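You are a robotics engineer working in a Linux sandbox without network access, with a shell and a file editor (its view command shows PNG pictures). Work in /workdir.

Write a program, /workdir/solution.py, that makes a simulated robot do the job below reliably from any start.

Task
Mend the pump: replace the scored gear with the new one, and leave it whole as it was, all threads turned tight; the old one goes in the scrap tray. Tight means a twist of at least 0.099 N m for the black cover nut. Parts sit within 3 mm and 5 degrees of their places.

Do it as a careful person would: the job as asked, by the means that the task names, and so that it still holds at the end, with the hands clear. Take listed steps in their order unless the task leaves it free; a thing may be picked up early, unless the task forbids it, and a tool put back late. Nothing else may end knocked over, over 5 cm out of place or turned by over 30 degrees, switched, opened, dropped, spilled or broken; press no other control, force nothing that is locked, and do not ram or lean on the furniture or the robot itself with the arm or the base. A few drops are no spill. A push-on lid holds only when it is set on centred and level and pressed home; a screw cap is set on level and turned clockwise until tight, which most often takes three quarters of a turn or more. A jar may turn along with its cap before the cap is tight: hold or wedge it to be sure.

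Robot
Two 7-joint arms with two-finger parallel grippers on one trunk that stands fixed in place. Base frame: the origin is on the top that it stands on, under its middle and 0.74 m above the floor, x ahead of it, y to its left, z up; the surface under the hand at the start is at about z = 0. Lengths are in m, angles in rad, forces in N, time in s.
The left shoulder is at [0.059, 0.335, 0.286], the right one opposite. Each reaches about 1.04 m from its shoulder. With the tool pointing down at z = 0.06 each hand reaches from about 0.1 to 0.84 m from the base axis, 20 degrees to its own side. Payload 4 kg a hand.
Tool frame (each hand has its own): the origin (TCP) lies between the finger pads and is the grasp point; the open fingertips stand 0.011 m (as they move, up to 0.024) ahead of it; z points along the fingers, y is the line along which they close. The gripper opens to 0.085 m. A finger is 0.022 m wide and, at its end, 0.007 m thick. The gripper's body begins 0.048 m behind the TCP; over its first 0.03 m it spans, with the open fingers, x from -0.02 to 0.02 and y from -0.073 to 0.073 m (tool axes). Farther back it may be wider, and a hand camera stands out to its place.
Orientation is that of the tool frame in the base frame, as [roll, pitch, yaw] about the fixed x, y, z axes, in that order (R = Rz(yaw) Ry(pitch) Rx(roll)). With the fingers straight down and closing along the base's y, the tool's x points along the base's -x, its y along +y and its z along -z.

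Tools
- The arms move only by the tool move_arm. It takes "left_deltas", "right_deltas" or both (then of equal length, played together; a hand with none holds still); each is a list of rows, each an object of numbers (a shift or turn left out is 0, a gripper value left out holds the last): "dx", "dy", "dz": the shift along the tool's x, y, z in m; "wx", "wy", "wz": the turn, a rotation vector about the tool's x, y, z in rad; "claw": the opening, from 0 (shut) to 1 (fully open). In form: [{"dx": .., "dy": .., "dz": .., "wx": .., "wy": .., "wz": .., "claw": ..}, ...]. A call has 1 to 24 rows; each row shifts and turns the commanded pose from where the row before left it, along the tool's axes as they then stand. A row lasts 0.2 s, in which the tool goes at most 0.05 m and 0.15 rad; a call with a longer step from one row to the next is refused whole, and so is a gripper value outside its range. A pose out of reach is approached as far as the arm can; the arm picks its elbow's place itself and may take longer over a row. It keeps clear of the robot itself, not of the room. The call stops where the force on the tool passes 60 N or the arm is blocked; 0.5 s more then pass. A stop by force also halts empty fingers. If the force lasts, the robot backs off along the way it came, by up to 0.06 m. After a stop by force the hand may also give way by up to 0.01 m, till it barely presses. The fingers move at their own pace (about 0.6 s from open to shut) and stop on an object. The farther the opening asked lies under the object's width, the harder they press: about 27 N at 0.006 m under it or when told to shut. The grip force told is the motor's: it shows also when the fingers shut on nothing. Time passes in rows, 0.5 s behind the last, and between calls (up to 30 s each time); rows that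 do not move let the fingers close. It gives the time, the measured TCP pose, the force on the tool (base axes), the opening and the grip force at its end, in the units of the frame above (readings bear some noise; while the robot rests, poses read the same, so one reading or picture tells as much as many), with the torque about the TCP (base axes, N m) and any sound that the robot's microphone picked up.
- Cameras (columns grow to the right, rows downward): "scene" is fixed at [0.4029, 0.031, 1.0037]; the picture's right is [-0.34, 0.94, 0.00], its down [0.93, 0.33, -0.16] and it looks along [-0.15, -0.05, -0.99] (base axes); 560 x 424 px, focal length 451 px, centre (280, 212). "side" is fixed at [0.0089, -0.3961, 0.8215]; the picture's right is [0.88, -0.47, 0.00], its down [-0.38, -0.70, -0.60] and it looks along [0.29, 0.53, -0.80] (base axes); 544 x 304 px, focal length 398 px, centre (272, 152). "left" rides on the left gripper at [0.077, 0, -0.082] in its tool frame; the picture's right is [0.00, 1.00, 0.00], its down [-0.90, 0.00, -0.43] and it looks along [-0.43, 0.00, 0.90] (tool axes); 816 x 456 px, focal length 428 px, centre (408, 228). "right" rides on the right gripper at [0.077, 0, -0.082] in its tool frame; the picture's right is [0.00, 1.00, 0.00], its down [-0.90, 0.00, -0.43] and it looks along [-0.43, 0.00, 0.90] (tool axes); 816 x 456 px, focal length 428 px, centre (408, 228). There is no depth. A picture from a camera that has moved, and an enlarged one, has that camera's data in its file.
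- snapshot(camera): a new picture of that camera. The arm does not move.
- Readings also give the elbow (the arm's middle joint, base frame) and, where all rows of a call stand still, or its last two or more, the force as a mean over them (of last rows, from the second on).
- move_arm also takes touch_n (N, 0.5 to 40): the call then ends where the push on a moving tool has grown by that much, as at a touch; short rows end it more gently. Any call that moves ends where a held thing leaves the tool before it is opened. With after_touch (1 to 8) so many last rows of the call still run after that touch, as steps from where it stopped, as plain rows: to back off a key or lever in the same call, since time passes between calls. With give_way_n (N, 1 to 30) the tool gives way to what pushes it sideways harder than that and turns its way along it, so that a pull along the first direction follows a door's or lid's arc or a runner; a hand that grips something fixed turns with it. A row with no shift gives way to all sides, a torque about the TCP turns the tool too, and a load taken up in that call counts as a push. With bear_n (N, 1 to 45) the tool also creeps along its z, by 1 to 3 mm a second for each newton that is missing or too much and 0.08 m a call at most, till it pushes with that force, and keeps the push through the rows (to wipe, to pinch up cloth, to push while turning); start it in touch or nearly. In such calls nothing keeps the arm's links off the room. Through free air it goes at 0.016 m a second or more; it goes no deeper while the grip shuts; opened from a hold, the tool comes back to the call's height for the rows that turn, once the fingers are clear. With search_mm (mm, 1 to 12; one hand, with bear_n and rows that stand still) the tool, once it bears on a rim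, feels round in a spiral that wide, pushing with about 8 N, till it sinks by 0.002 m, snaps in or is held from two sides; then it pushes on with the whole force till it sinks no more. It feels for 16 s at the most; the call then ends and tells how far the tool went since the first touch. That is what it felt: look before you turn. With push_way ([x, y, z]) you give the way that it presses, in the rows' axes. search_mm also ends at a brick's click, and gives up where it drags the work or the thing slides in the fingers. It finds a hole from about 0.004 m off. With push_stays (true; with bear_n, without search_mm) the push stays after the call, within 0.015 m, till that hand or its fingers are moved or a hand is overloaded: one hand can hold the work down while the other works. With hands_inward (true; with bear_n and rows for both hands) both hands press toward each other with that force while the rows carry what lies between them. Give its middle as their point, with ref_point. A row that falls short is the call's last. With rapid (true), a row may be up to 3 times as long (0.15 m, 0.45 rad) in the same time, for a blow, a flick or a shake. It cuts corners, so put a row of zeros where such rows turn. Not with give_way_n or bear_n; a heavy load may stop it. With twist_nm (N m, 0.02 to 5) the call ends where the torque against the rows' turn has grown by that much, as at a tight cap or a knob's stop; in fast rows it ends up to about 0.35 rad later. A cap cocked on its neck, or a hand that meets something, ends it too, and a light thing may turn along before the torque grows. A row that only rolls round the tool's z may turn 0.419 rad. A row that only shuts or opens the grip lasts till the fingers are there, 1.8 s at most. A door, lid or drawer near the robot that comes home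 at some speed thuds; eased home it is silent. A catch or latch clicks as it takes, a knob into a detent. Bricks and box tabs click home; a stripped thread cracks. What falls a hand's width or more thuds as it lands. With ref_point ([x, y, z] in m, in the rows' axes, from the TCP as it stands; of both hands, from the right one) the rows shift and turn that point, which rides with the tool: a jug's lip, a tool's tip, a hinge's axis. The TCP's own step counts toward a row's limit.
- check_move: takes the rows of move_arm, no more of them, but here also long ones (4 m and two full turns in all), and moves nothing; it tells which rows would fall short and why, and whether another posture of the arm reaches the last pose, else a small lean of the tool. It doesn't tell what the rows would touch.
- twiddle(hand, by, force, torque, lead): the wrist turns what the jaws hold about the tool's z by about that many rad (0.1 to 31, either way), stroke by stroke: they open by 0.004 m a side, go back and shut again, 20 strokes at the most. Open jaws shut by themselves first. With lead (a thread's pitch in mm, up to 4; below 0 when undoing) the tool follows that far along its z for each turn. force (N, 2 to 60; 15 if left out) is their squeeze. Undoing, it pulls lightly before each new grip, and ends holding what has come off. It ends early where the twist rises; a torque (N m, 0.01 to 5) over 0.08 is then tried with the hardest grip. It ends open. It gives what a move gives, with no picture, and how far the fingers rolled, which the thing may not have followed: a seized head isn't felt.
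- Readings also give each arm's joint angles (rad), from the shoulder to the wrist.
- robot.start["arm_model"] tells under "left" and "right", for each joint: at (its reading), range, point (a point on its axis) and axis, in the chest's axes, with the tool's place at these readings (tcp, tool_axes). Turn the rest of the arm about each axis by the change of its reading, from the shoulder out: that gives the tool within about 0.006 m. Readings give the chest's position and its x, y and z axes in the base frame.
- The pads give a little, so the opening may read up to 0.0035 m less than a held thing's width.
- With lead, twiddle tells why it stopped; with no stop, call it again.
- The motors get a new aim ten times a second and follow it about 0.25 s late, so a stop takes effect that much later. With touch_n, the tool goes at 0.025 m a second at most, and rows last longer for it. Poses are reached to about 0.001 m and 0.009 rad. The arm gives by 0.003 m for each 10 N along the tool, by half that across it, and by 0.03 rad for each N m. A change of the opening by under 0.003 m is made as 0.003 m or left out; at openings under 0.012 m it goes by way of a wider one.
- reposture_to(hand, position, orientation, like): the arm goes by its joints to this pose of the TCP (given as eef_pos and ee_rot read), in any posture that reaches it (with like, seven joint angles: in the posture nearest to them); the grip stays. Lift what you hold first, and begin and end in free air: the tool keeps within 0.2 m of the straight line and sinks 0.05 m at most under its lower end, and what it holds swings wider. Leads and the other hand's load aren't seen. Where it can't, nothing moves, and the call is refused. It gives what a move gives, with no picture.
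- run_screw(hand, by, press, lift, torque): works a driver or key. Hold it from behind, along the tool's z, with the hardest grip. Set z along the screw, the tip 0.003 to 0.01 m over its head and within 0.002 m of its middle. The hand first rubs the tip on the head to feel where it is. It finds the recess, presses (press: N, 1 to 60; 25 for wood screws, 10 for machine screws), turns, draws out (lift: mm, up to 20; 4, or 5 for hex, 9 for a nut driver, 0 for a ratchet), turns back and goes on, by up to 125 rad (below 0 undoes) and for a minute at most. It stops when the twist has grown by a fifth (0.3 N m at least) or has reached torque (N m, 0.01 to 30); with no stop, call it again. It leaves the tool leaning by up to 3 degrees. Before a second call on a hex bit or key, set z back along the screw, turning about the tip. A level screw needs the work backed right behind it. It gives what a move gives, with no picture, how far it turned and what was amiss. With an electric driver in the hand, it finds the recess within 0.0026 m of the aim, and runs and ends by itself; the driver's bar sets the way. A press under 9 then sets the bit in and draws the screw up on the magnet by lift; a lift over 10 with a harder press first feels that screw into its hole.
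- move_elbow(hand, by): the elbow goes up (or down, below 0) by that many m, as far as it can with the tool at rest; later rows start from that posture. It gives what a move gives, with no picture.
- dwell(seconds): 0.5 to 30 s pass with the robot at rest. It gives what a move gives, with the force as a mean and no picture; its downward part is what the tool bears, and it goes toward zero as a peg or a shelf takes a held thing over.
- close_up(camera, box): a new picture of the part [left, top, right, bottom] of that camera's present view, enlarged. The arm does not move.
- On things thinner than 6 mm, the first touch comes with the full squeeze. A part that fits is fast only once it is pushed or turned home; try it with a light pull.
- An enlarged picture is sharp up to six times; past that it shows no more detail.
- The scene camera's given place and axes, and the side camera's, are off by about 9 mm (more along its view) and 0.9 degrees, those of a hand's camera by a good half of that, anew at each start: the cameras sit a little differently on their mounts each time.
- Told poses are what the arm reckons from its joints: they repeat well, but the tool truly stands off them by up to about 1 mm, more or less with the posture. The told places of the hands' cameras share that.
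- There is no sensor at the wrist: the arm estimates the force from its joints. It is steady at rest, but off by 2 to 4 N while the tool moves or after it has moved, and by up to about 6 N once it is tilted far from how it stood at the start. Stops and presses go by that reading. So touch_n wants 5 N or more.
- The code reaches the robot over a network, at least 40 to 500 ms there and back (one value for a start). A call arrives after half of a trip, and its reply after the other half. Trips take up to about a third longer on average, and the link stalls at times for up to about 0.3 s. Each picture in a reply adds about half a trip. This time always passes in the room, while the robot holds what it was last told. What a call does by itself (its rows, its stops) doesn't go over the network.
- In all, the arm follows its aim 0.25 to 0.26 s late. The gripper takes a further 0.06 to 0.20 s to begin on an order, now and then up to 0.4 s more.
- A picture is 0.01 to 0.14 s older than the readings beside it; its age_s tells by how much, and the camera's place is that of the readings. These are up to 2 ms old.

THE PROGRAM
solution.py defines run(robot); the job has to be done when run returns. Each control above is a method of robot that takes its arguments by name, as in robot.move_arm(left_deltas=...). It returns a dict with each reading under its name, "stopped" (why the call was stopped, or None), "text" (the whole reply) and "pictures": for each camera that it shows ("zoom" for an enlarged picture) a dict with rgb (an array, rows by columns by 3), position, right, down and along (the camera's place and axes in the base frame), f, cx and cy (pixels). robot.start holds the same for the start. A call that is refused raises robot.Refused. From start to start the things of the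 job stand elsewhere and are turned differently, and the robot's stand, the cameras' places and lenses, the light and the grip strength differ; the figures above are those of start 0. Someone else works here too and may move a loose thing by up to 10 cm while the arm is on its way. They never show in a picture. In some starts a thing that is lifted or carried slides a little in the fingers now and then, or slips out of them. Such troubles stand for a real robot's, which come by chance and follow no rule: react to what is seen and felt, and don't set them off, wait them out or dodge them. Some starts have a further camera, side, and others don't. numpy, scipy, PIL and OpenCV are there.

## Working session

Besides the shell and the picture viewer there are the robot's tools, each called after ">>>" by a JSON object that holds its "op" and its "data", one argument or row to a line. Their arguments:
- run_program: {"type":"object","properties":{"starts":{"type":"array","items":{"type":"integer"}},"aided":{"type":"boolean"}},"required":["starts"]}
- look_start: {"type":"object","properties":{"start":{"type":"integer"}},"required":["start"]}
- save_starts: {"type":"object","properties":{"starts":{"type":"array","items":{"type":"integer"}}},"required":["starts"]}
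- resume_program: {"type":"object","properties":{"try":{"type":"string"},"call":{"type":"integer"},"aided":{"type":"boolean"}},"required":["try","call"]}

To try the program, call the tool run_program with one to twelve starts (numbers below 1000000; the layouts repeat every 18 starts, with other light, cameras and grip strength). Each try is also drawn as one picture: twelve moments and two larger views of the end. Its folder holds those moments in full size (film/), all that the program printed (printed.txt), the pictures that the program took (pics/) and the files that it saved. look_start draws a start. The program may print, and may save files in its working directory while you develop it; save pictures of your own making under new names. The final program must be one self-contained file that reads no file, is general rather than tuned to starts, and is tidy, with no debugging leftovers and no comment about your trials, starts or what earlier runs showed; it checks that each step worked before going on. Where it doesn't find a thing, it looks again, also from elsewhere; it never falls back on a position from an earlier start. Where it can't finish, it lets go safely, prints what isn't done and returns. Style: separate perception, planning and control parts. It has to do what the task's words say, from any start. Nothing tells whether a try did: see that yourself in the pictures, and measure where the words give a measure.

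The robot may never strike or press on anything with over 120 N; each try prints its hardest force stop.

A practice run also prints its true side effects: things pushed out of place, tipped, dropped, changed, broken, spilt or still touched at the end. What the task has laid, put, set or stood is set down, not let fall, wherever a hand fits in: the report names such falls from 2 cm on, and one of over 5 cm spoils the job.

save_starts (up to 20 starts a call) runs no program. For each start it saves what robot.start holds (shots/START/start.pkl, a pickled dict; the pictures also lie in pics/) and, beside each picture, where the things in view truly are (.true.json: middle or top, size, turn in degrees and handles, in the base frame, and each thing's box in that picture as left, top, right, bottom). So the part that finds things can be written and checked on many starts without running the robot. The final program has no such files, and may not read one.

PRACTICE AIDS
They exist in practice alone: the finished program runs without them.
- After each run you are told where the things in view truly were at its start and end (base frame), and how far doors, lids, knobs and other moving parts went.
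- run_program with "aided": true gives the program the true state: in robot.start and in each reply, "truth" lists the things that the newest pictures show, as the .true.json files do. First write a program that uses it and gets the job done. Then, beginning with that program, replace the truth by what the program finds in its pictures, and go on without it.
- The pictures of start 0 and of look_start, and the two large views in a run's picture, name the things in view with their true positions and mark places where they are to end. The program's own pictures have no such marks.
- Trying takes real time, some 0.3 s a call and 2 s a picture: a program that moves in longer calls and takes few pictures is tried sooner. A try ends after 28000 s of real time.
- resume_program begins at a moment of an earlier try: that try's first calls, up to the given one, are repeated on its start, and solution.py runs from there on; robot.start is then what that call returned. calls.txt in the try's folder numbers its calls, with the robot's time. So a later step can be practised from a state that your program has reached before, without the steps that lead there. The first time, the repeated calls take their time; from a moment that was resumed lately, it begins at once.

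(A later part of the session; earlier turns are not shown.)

```bash
cd /workdir && wc -l src/*.py tools/*.py && ls runs | tail -20
```

```text
   103 src/a_geometry.py
   331 src/b_edges.py
   160 src/c_models.py
   246 src/d_seeing.py
   168 src/e_planning.py
   313 src/f_control.py
   158 src/g_job.py
    44 tools/ba.py
    12 tools/build.py
    29 tools/dev.py
   106 tools/devtail.py
   162 tools/explore13.py
    58 tools/lib0.py
   113 tools/lib1.py
    16 tools/mont.py
    13 tools/pads0.py
    24 tools/rect.py
    41 tools/shapes0.py
    28 tools/shapes1.py
     9 tools/t1.py
    11 tools/t10.py
    23 tools/t2.py
    19 tools/t3.py
    19 tools/t4.py
     9 tools/t5.py
     8 tools/t6.py
    34 tools/t7.py
    10 tools/t8.py
     9 tools/t9.py
  2276 total
013_start1
013_start10
013_start11
013_start15
013_start2
013_start4
013_start5
013_start6
013_start7
013_start8
013_start9
014_start1
014_start4
014_start7
015_start1
016_start1
017_start19
017_start20
017_start22
017_start25
```

```bash
cd /workdir && cat src/a_geometry.py src/b_edges.py src/c_models.py
```

```text
"""Replaces the scored gear of a gear pump with the new one.

The nuts and the cover come off, the scored gear goes into the scrap tray, the new gear is meshed
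with the drive gear, and the cover and the nuts go back on, each nut turned tight.

Parts: geometry, perception, planning, control, and the job itself. Poses are 4 x 4 matrices.
"""
import functools
import itertools
import math
from dataclasses import dataclass

import cv2
import numpy as np
from scipy.spatial.transform import Rotation

MM = 1e-3
DEG = math.pi / 180
X, Y, Z = np.eye(3)
ATTEMPTS = 6


class Setback(Exception):
    """A step did not work out; it may be tried again."""


class Slip(Setback):
    """A held part has left the fingers."""

    def __init__(self, part):
        super().__init__(f"the {part.name} has left the fingers")
        self.part = part


class Trouble(Exception):
    """A step did not work out and cannot be put right."""


# ======================================================================================
# Geometry
# ======================================================================================

def pose(position=(0, 0, 0), turn=(0, 0, 0)):
    """A pose from a position and a rotation vector."""
    T = np.eye(4)
    T[:3, :3] = cv2.Rodrigues(np.array(turn, float))[0]
    T[:3, 3] = position
    return T


def upright(position, yaw=0.0):
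    return pose(position, (0, 0, yaw))


def inverse(T):
    out = np.eye(4)
    out[:3, :3] = T[:3, :3].T
    out[:3, 3] = -T[:3, :3].T @ T[:3, 3]
    return out


def carry(T, points):
    return np.asarray(points) @ T[:3, :3].T + T[:3, 3]


def shifted(T, by):
    """The pose moved along the base axes."""
    return pose(by) @ T


def turn_of(T):
    return Rotation.from_matrix(T[:3, :3]).as_rotvec()


def yaw_of(T):
    return math.atan2(T[1, 0] - T[0, 1], T[0, 0] + T[1, 1])


def tilt_of(T):
    return math.acos(np.clip(T[2, 2], -1, 1))


def apart(A, B):
    """The distance and the angle between two poses."""
    between = inverse(A) @ B
    return length(between[:3, 3]), length(turn_of(between))


def blend(A, B, share):
    between = inverse(A) @ B
    return A @ pose(share * between[:3, 3], share * turn_of(between))


def wrap(angle, period=2 * math.pi):
    return (angle + period / 2) % period - period / 2


def unit(v):
    return v / np.maximum(np.linalg.norm(v, axis=-1, keepdims=True), 1e-12)


def length(v):
    return float(np.linalg.norm(v))


# ======================================================================================
# Perception: edge models and fitting them to pictures
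# ======================================================================================

WORK_AREA = ((0.04, 0.66), (-0.52, 0.52))


def ring(x, y, radius, corners=36, turn=0.0):
    angles = turn + np.arange(corners) * 2 * math.pi / corners
    return np.stack([x + radius * np.cos(angles), y + radius * np.sin(angles)], 1)


def hull(*outlines):
    points = np.concatenate(outlines)
    return points[cv2.convexHull(points.astype(np.float32), returnPoints=False).ravel()]


class Shape:
    """The edges of a part, and a height map that tells which of them an eye can see.

    It is built from upright blocks and holes whose outlines run anticlockwise, in mm. The edges are
    sampled every `spacing` mm. `face` is the height of its most telling outline, and it looks the
    same after a turn by `period`. A shape that is not `maskable` belongs to the gripper itself.
    """

    def __init__(self, radius, spacing, face=0.0, period=2 * math.pi, maskable=True):
        self.radius, self.spacing, self.face, self.period, self.maskable = radius, spacing, face, period, maskable
        self.cell, self.step = spacing / 8, 1.25 * spacing * MM
        self.heights = np.full((int(2 * radius / self.cell),) * 2, -np.inf, np.float32)
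        self.samples = np.zeros((0, 13))

    def block(self, outline, foot, top, edges=("top", "sides")):
        inside = self._mask(outline)
        self.heights[inside] = np.maximum(self.heights[inside], top)
        self._outline(outline, foot, top, edges)

    def hole(self, outline, foot, top, edges=("top",)):
        inside = self._mask(outline)
        self.heights[inside] = np.minimum(self.heights[inside], foot)
        self._outline(outline[::-1], foot, top, edges)

    def _mask(self, outline):
        mask = np.zeros(self.heights.shape, np.uint8)
        cells = (outline + self.radius) / self.cell - 0.5
        cv2.fillPoly(mask, [np.round(cells * 16).astype(np.int32)], 1, shift=4)
        return mask > 0

    def _outline(self, outline, foot, top, edges):
        """Adds samples as rows of: point, tangent, normals of the two faces, smooth or not."""
        corners = np.pad(outline, ((0, 0), (0, 1)))
        sides = np.roll(corners, -1, 0) - corners
        spans = np.linalg.norm(sides, axis=1)
        tangents = unit(sides)
        normals = np.cross(tangents, Z)
        count = max(12, round(spans.sum() / self.spacing))
        along = (np.arange(count) + 0.37) * spans.sum() / count
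        side = np.searchsorted(np.cumsum(spans), along)
        rim = corners[side] + tangents[side] * (along - (np.cumsum(spans) - spans)[side])[:, None]
        if "top" in edges:
            self._add(rim + top * Z, tangents[side], normals[side], Z, False)
        if "foot" in edges:
            self._add(rim + foot * Z, tangents[side], normals[side], normals[side], False)
        if "sides" in edges:
            before = np.roll(normals, 1, 0)
            smooth = (before * normals).sum(1) > math.cos(35 * DEG)
            count = max(1, round((top - foot) / self.spacing))
            for height in foot + (np.arange(count) + 0.5) * (top - foot) / count:
                self._add(corners + height * Z, Z, before, normals, smooth)

    def _add(self, points, tangents, first, second, smooth):
        columns = np.broadcast_arrays(points, tangents, first, second)
        flags = np.broadcast_to(smooth, len(points))[:, None]
        self.samples = np.vstack([self.samples, np.hstack([*columns, flags])])

    def drop(self, unwanted):
        """Leaves out the samples for which unwanted(x, y, z) holds."""
        self.samples = self.samples[~unwanted(*self.samples[:, :3].T)]

    def visible(self, eye):
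        """Which samples are edges in sight of an eye at this place (m, in the shape's frame)."""
        rows = self.samples
        rays = unit(eye / MM - rows[:, :3])
        first, second = (rows[:, 6:9] * rays).sum(1) > 0, (rows[:, 9:12] * rays).sum(1) > 0
        index = np.flatnonzero(np.where(rows[:, 12] > 0, first != second, first | second))
        starts = rows[index, :3] + 2.5 * self.cell * unit(rows[index, 6:9] + rows[index, 9:12])
        steps = self.cell * np.cumsum(np.linspace(1, 10, 60))
        path = starts[:, None] + steps[:, None] * rays[index, None]
        cells = np.clip(((path[..., :2] + self.radius) / self.cell).astype(int), 0, len(self.heights) - 1)
        return index[(self.heights[cells[..., 1], cells[..., 0]] <= path[..., 2]).all(1)]

    def box(self, margin=0.0):
        """The corners (m) of a box round the shape."""
        low, high = self.samples[:, :3].min(0) * MM - margin, self.samples[:, :3].max(0) * MM + margin
        return np.array(list(itertools.product(*zip(low, high))))

    def edges(self, eye):
        """The points (m) and tangents of the edges in sight."""
        rows = self.samples[self.visible(eye)]
        return rows[:, :3] * MM, rows[:, 3:6]


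class View:
    """One picture, with the camera's pose in the base frame."""

    def __init__(self, picture, camera):
        self.rgb = np.asarray(picture["rgb"], np.float32)
        self.f = picture["f"]
        self.centre = np.array([picture["cx"], picture["cy"]]) - 0.5
        self.camera = camera
        self.clear = np.zeros(self.rgb.shape[:2], np.uint8)
        self.clear[3:-3, 3:-3] = 1
        self._blurred, self._directions = {}, {}

    def pixels(self, points):
        """Where points given in the camera's frame show."""
        return self.centre + self.f * points[..., :2] / np.maximum(points[..., 2:], 1e-3)

    def project(self, points):
        return self.pixels(carry(inverse(self.camera), points))

    def hide(self, points):
        """Marks the part of the picture that a convex body (camera's frame) covers."""
        outline = cv2.convexHull(np.round(self.pixels(points)).astype(np.int32))
        cv2.fillConvexPoly(self.clear, outline, 0)

    def is_clear(self, pixels):
        return lookup(self.clear, pixels, cv2.INTER_NEAREST) > 0

    def blurred(self, sigma):
        level = max(0, round(2 * math.log2(sigma / 0.7)))
        if level not in self._blurred:
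            self._blurred[level] = cv2.GaussianBlur(self.rgb, (0, 0), 0.7 * 2 ** (level / 2))
        return self._blurred[level]

    def directions(self, sigma):
        level = max(0, round(math.log2(sigma)))
        if level not in self._directions:
            self._directions[level] = edge_directions(self.blurred(1.0), 2.0 ** level)
        return self._directions[level]

    def plan(self, height, cell):
        """The work area as it would look from straight above if it all lay at this height.

        Gives the image, which of its cells are in sight, and their places.
        """
        x, y = np.meshgrid(*(np.arange(*span, cell, dtype=np.float32) for span in WORK_AREA))
        places = np.dstack([x, y, np.full_like(x, height)])
        pixels = self.project(places)
        blur = 0.4 * cell * self.f / (self.camera[2, 3] - height)
        return lookup(self.blurred(blur), pixels), self.is_clear(pixels), places

    def lines(self, T, points, tangents):
        """Pixels and unit normals of edges of a shape that stands at T in the camera's frame."""
        here = self.pixels(carry(T, points))
        along = unit(self.pixels(carry(T, points + 1e-4 * tangents)) - here)
        return here, along[:, ::-1] * (1, -1)

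    def nearest_edges(self, pixels, normals, reach):
        """How far along its normal each pixel lies from a clear edge, and how clear that is (0 to 1)."""
        step = max(0.6, reach / 9)
        offsets = np.arange(-11, 12) * step
        across = pixels[:, None] + offsets[:, None] * normals[:, None]
        along = normals[:, None, ::-1] * (1, -1) * max(step, 1.5)
        image = self.blurred(0.8 * step)
        profile = sum(lookup(image, across + k * along) for k in (-1, 0, 1)) / 3
        slope = np.linalg.norm(profile[:, 2:] - profile[:, :-2], axis=2)
        contrast = slope / (profile[:, 1:-1].mean(2) + 25)
        left, middle, right = slope[:, :-2], slope[:, 1:-1], slope[:, 2:]
        strength = np.where((middle > left) & (middle >= right), contrast[:, 1:-1], 0)
        strength = strength ** 2 / (strength ** 2 + 0.1 ** 2)
        best = np.argmax(strength * np.exp(-(offsets[2:-2] / reach) ** 2), axis=1)
        rows = np.arange(len(pixels))
        left, middle, right = left[rows, best], middle[rows, best], right[rows, best]
        fraction = 0.5 * (right - left) / np.maximum(2 * middle - left - right, 1e-6)
        return offsets[2:-2][best] + np.clip(fraction, -1, 1) * step, strength[rows, best]


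def edge_directions(image, sigma):
    """Cosine and sine of twice the gradient's angle, fading to 0 where there is no edge."""
    image = np.log(image + 15)
    gx, gy = (cv2.Sobel(image, -1, *order, scale=1 / 8) for order in ((1, 0), (0, 1)))
    xx, yy, xy = (cv2.transform(a * b, np.ones((1, 3))) for a, b in ((gx, gx), (gy, gy), (gx, gy)))
    tensor = cv2.GaussianBlur(np.dstack([xx - yy, 2 * xy, xx + yy]), (0, 0), 1.0)
    return cv2.GaussianBlur(tensor[..., :2] / (tensor[..., 2:] + 0.03 ** 2), (0, 0), sigma)


def doubled(normals):
    return np.stack([2 * normals[:, 0] ** 2 - 1, 2 * normals[:, 0] * normals[:, 1]], 1)


def lookup(image, pixels, how=cv2.INTER_LINEAR):
    """The image's values at any array of pixel positions; 0 outside it."""
    flat = pixels.reshape(-1, 2).astype(np.float32)
    padded = np.zeros((len(flat) // 1024 + 1, 1024, 2), np.float32)
    padded.reshape(-1, 2)[:len(flat)] = flat
    values = cv2.remap(image, padded, None, how).reshape(-1, *image.shape[2:])
    return values[:len(flat)].reshape(*pixels.shape[:-1], *image.shape[2:])


def sighted(shape, view, T):
    """The edges of a shape at T (camera's frame) that the picture should show."""
    points, tangents = shape.edges(inverse(T)[:3, 3])
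    pixels = view.pixels(carry(T, points))
    inside = np.all((pixels > 3) & (pixels < np.array(view.clear.shape[::-1]) - 4), axis=1)
    keep = view.is_clear(pixels) if shape.maskable else inside
    return points[keep], tangents[keep]


def adjust(sightings, spread, reaches):
    """Finds the parameters that lay edge models on the edges in pictures.

    Each sighting is (shape, view, place); place(x) gives the shape's pose in the camera's frame.
    `spread` is how far each parameter may well lie from 0, `reaches` how far (m) to look for an
    edge in each round. Returns the parameters, and the share of each model's edges that were found.
    """
    spread = np.asarray(spread, float)
    x = np.zeros(len(spread))
    for reach in reaches:
        matches = []
        for shape, view, place in sightings:
            T = place(x)
            points, tangents = sighted(shape, view, T)
            if len(points) < 12:
                matches.append(None)
                continue
            pixels, normals = view.lines(T, points, tangents)
            scale = max(2.0, reach * view.f / carry(T, points)[:, 2].mean())
            offsets, strength = view.nearest_edges(pixels, normals, scale)
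            matches.append((points, pixels + offsets[:, None] * normals, normals, strength, scale / 3))
        found = [(view, place, match) for (_, view, place), match in zip(sightings, matches) if match]
        if not found:
            return x, [0.0] * len(sightings)

        def misses(x):
            return np.concatenate([((view.pixels(carry(place(x), m[0])) - m[1]) * m[2]).sum(1) / m[4]
                                   for view, place, m in found])

        strength = np.concatenate([m[3] for *_, m in found])
        miss = misses(x)
        slopes = np.stack([(misses(x + 1e-3 * row) - miss) / 1e-3 for row in np.diag(spread)], 1)
        change = np.zeros(len(x))
        for _ in range(5):
            weights = 0.25 * strength / (1 + (miss + slopes @ change) ** 2) ** 2
            normal = slopes.T @ (slopes * weights[:, None]) + np.eye(len(x))
            change = -np.linalg.solve(normal, slopes.T @ (weights * miss) + x / spread)
        x = x + change * spread
    hits = iter(np.split((np.abs(misses(x)) < 1.5) & (strength > 0.3), np.cumsum([len(m[0]) for *_, m in found])))
    return x, [float(next(hits).mean()) if match else 0.0 for match in matches]


def agreement(shape, view, T, shifts, tolerance):
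    """For a shape at T, moved by each shift (camera's frame): how well the picture's edges follow it."""
    points, tangents = shape.edges(inverse(T)[:3, 3])
    if len(points) < 12:
        return np.zeros(len(shifts))
    pick = np.linspace(0, len(points) - 1, min(160, len(points))).astype(int)
    _, normals = view.lines(T, points[pick], tangents[pick])
    pixels = view.pixels((carry(T, points[pick]) + shifts[:, None]).astype(np.float32))
    votes = (lookup(view.directions(tolerance * view.f / T[2, 3]), pixels) * doubled(normals)).sum(2)
    if not shape.maskable:
        return votes.mean(1)
    clear = view.is_clear(pixels)
    return (votes * clear).sum(1) / np.maximum(clear.sum(1), 0.4 * len(pick))


def grid(spans, steps):
    """All combinations of evenly spaced values within plus or minus each span."""
    axes = [np.linspace(-span, span, 2 * math.ceil(span / step - 1e-6) + 1)
            for span, step in np.broadcast(spans, steps)]
    return np.stack(np.meshgrid(*axes, indexing="ij"), -1).reshape(-1, len(axes))


def change(x):
    """A pose from a shift and three turns: about z first, then about y, then about x."""
    return pose(x[:3], x[3] * X) @ pose(turn=x[4] * Y) @ pose(turn=x[5] * Z)


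def locate(shape, view, frame, spans, spread, within=np.eye(4), tries=3):
    """Finds a shape that is expected at frame @ within; gives its pose and the share of edges found.

    It is searched within `spans` (three shifts and three turns of the frame). What has no span may
    still be off by `spread`.
    """
    spans = np.asarray(spans, float)
    step = shape.step
    seen = inverse(view.camera) @ frame
    shifts = grid(spans[:3], step)
    starts = []
    for turn in grid(spans[3:], step / (0.6 * shape.radius * MM)):
        T = seen @ change([0, 0, 0, *turn]) @ within
        scores = agreement(shape, view, T, shifts @ seen[:3, :3].T, step / 2)
        starts.append((scores.max(), np.r_[shifts[scores.argmax()], turn]))
    spread = np.where(spans > 0, np.maximum(spans, spread), spread)
    found = []
    for _, start in sorted(starts, key=lambda item: -item[0])[:tries]:
        x, (support,) = adjust([(shape, view, lambda x: seen @ change(start + x) @ within)], spread,
                               step * np.array([1.2, 0.8, 0.5, 0.3, 0.2]))
        found.append((frame @ change(start + x) @ within, support))
    return max(found, key=lambda item: item[1])


def peaks(score, places, apart, count):
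    """The cells of the highest scores, at least `apart` (m) from one another."""
    score = score.copy()
    for _ in range(count):
        cell = np.unravel_index(np.argmax(score), score.shape)
        if score[cell] <= 0:
            return
        yield cell
        score[np.abs(places[..., :2] - places[cell][:2]).max(2) < apart] = 0


def scan(shape, view, floor, count):
    """The likeliest poses anywhere in the picture of a shape that stands upright at this height."""
    cell = 0.75 * shape.step
    image, clear, places = view.plan(floor + shape.face * MM, cell)
    field = edge_directions(image, 0.7) * cv2.erode(clear.astype(np.uint8), np.ones((7, 7)))[..., None]
    rim = shape.samples[(np.abs(shape.samples[:, 2] - shape.face) < 0.01) & (shape.samples[:, 5] == 0)]
    half = math.ceil(np.linalg.norm(rim[:, :2], axis=1).max() * MM / cell)
    best, best_yaw = np.zeros(clear.shape, np.float32), np.zeros(clear.shape, np.float32)
    for yaw in np.arange(0, shape.period, min(2 / half, shape.period / 6)):
        turn = upright((0, 0, 0), yaw)
        columns, rows = (np.round(carry(turn, rim[:, :3])[:, :2] * MM / cell).astype(int) + half).T
        kernel = np.zeros((2 * half + 1, 2 * half + 1, 2), np.float32)
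        np.add.at(kernel, (rows, columns), -doubled(carry(turn, rim[:, 3:6])) / len(rim))
        score = sum(cv2.filter2D(field[..., k], -1, kernel[..., k]) for k in (0, 1))
        best_yaw[score > best] = yaw
        best = np.maximum(best, score)
    return [upright((*places[cell][:2], floor), best_yaw[cell]) for cell in peaks(best, places, half * cell, count)]


# ======================================================================================
# Perception: the parts' shapes (mm)
# ======================================================================================
# The pump's frame lies on the bench under its middle, with y toward the single stud.

STUDS = ((0, 51), (-38, -43), (38, -43))
DRIVE, IDLER = (0, -21), (0, 11)
POCKET_FLOOR, BODY_TOP, COVER_TOP, THREAD_TOP, STUD_TOP, PUMP_TOP = 44.0, 68.0, 76.25, 83.85, 88.3, 106.0
BOARD_TOP, TRAY_FLOOR, TRAY_RIM = 14.0, 4.0, 30.0
TOOTH, FLAT, PITCH = 36 * DEG, 60 * DEG, 1.25


def in_pump(centre, height):
    return pose(np.array([*centre, height]) * MM)


def rounded_box(half_x, half_y, radius):
    return hull(*(ring(a * (half_x - radius), b * (half_y - radius), radius, 24) for a in (1, -1) for b in (1, -1)))


def housing_outline():
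    return hull(*(ring(*stud, 11.05, 48) for stud in STUDS), ring(*DRIVE, 33.1, 24), ring(*IDLER, 33.1, 24))


def add_cover(shape, foot):
    shape.block(housing_outline(), foot, foot + COVER_TOP - BODY_TOP, ("top", "foot"))
    shape.block(hull(ring(*DRIVE, 13), ring(*IDLER, 13)), foot, foot + 24, ())
    shape.block(ring(*DRIVE, 9.2), foot + 24, foot + 25.5, ("top",))
    shape.block(ring(*IDLER, 10), foot + 24, foot + 27.2, ("top",))


def add_shaft(shape, centre, foot, top):
    shape.block(ring(*centre, 6.5), foot, top - 1.55)
    shape.block(ring(*centre, 5), top - 1.55, top, ("top",))


@functools.cache
def pump_shape(covered):
    shape = Shape(100, 2, face=COVER_TOP if covered else BODY_TOP)
    shape.block(rounded_box(62.1, 80.1, 6.4), BOARD_TOP, 20.7, ("top",))
    for x, y in ((50.1, 68.1), (-50.1, 68.1), (50.1, -68.1), (-50.1, -68.1)):
        shape.block(ring(x, y, 7.15), 24, 24.8, ("top",))
        shape.block(ring(x, y, 5), 24.8, 29, ())
    shape.block(rounded_box(60, 11, 1) + (0, -5), 24, 60, ())
    shape.block(housing_outline(), 24, BODY_TOP, ("sides",) if covered else ("sides", "top"))
    if covered:
        add_cover(shape, BODY_TOP)
    else:
        for centre in (DRIVE, IDLER):
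            shape.hole(ring(*centre, 20.6), POCKET_FLOOR, BODY_TOP)
        shape.drop(lambda x, y, z: (np.abs(x) < 21) & (np.abs(y + 5) < 9))
    add_shaft(shape, DRIVE, BODY_TOP + (25.5 if covered else 0), PUMP_TOP)
    for stud in STUDS:
        shape.block(ring(*stud, 7 if covered else 4), BODY_TOP, THREAD_TOP, () if covered else ("sides",))
        shape.block(ring(*stud, 2.6), THREAD_TOP, STUD_TOP, ("top",))
    return shape


@functools.cache
def cover_shape():
    shape = Shape(70, 1.5, face=COVER_TOP - BODY_TOP)
    add_cover(shape, 0)
    for stud in STUDS:
        shape.hole(ring(*stud, 4.43), 0, COVER_TOP - BODY_TOP)
    shape.hole(ring(*DRIVE, 7.1), 0, 25.5)
    return shape


def teeth(flank):
    """A gear's outline from one flank's (radius, half width) points; a tooth points along x."""
    tooth = np.concatenate([np.array(flank) * (1, -1), flank[::-1]])
    return np.concatenate([tooth @ upright((0, 0, 0), k * TOOTH)[:2, :2].T for k in range(10)])


@functools.cache
def gear_shape(sunk=False, top=46.0):
    """A gear; of one that is sunk in the pump only the top and the shaft show."""
    shape = Shape(22, 0.9, face=24, period=TOOTH)
    flanks = () if sunk else ("foot", "sides")
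    shape.block(teeth([(11.6, 2.6), (14.3, 2.5), (17, 1.8), (19.2, 0.8)]), 1.3, 22.5, flanks)
    shape.block(teeth([(11.6, 1.45), (15, 1.33), (18.2, 0.75)]), 22.5, 24, ("top",))
    add_shaft(shape, (0, 0), 24, top)
    return shape


@functools.cache
def nut_shape():
    """A flange nut; two of its corners lie on x."""
    shape = Shape(10, 0.5, face=11.05, period=FLAT)
    shape.block(ring(0, 0, 7.84), 0, 0.6, ("foot",))
    shape.block(ring(0, 0, 7.5, 6), 2, 10.23)
    shape.block(ring(0, 0, 6.8, 6), 10.23, 11.05, ("top",))
    shape.hole(ring(0, 0, 4.15), 0, 11.05)
    return shape


@functools.cache
def tray_shape():
    shape = Shape(100, 4, face=TRAY_RIM, period=math.pi)
    shape.block(rounded_box(59, 79, 10), 0, TRAY_RIM, ("top",))
    return shape


@functools.cache
def pad_shape():
    """A finger pad: y runs along the finger and is 0 at its tip, z is 0 on the gripping face."""
    shape = Shape(40, 0.8, maskable=False)
    outline = hull(ring(6.07, -4.93, 4.93, 32), ring(-6.07, -4.93, 4.93, 32), np.array([[11, -37.62], [-11, -37.62]]))
    shape.block(outline, -6.63, -1.58, ("foot", "sides"))
    shape.block(outline, -1.58, 0, ("foot", "top"))
    shape.drop(lambda x, y, z: (y < -37.61) & (np.abs(x) < 10.99))
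    return shape


def fingertip(opening):
    """How far the fingertips stand ahead of the grasp point; their linkage swings on an arc."""
    return math.sqrt(0.05715 ** 2 - (opening / 2 - 0.0056) ** 2) - 0.03268


def pad_pose(opening, side):
    """Where the pad on one side (0 or 1) stands in the hand's frame."""
    return upright((0, 0, 0), side * math.pi) @ pose((0, -opening / 2 - 0.12 * MM, -fingertip(opening)), -X * math.pi / 2)


def finger_boxes(opening):
    """The corners of boxes (hand's frame) that together enclose both fingers."""
    face, tip = opening / 2 / MM, -fingertip(opening) / MM
    boxes = (((-11, 11.3), (face - 0.1, face + 7.2), (tip + 1, tip + 38)),
             ((-8, 8), (face, face + 16), (tip + 6, tip + 38)),
             ((-14, 14), (face + 2, face + 40), (tip + 38, 60)))
    return [np.array([(x, side * y, z) for x in xs for y in ys for z in zs]) * MM
            for xs, ys, zs in boxes for side in (1, -1)]


@dataclass(frozen=True)
class Grip:
    """How a part is held: where the fingertips go (own frame), its width there and the jaws' opening round it.

    The hand may stand at any of `yaws` to the part, and lean by any of `leans` where it can't reach upright.
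    """
    tips: tuple
    width: float
    opening: float
    yaws: tuple
    leans: tuple = (0.0,)
    round: bool = False

    def grasps(self, lean=0.0):
        """Poses of the hand in the part's frame."""
        hinge = 11 * MM
        hand = pose(hinge * Z, lean * Y) @ pose((fingertip(self.width) - hinge) * Z)
        return [upright(self.tips, yaw) @ hand for yaw in self.yaws]


NUT_GRIP = Grip((0, 0, 2.6 * MM), 13 * MM, 20 * MM, tuple(np.arange(6) * FLAT))
COVER_GRIP = Grip((0, -5 * MM, 10.5 * MM), 26 * MM, 40 * MM, (90 * DEG, -90 * DEG))
GEAR_GRIP = Grip((0, 0, 27.5 * MM), 13 * MM, 22 * MM, tuple(np.arange(40) * 9 * DEG),
                 tuple(np.array([0, 15, -15, 30, -30]) * DEG), round=True)
```

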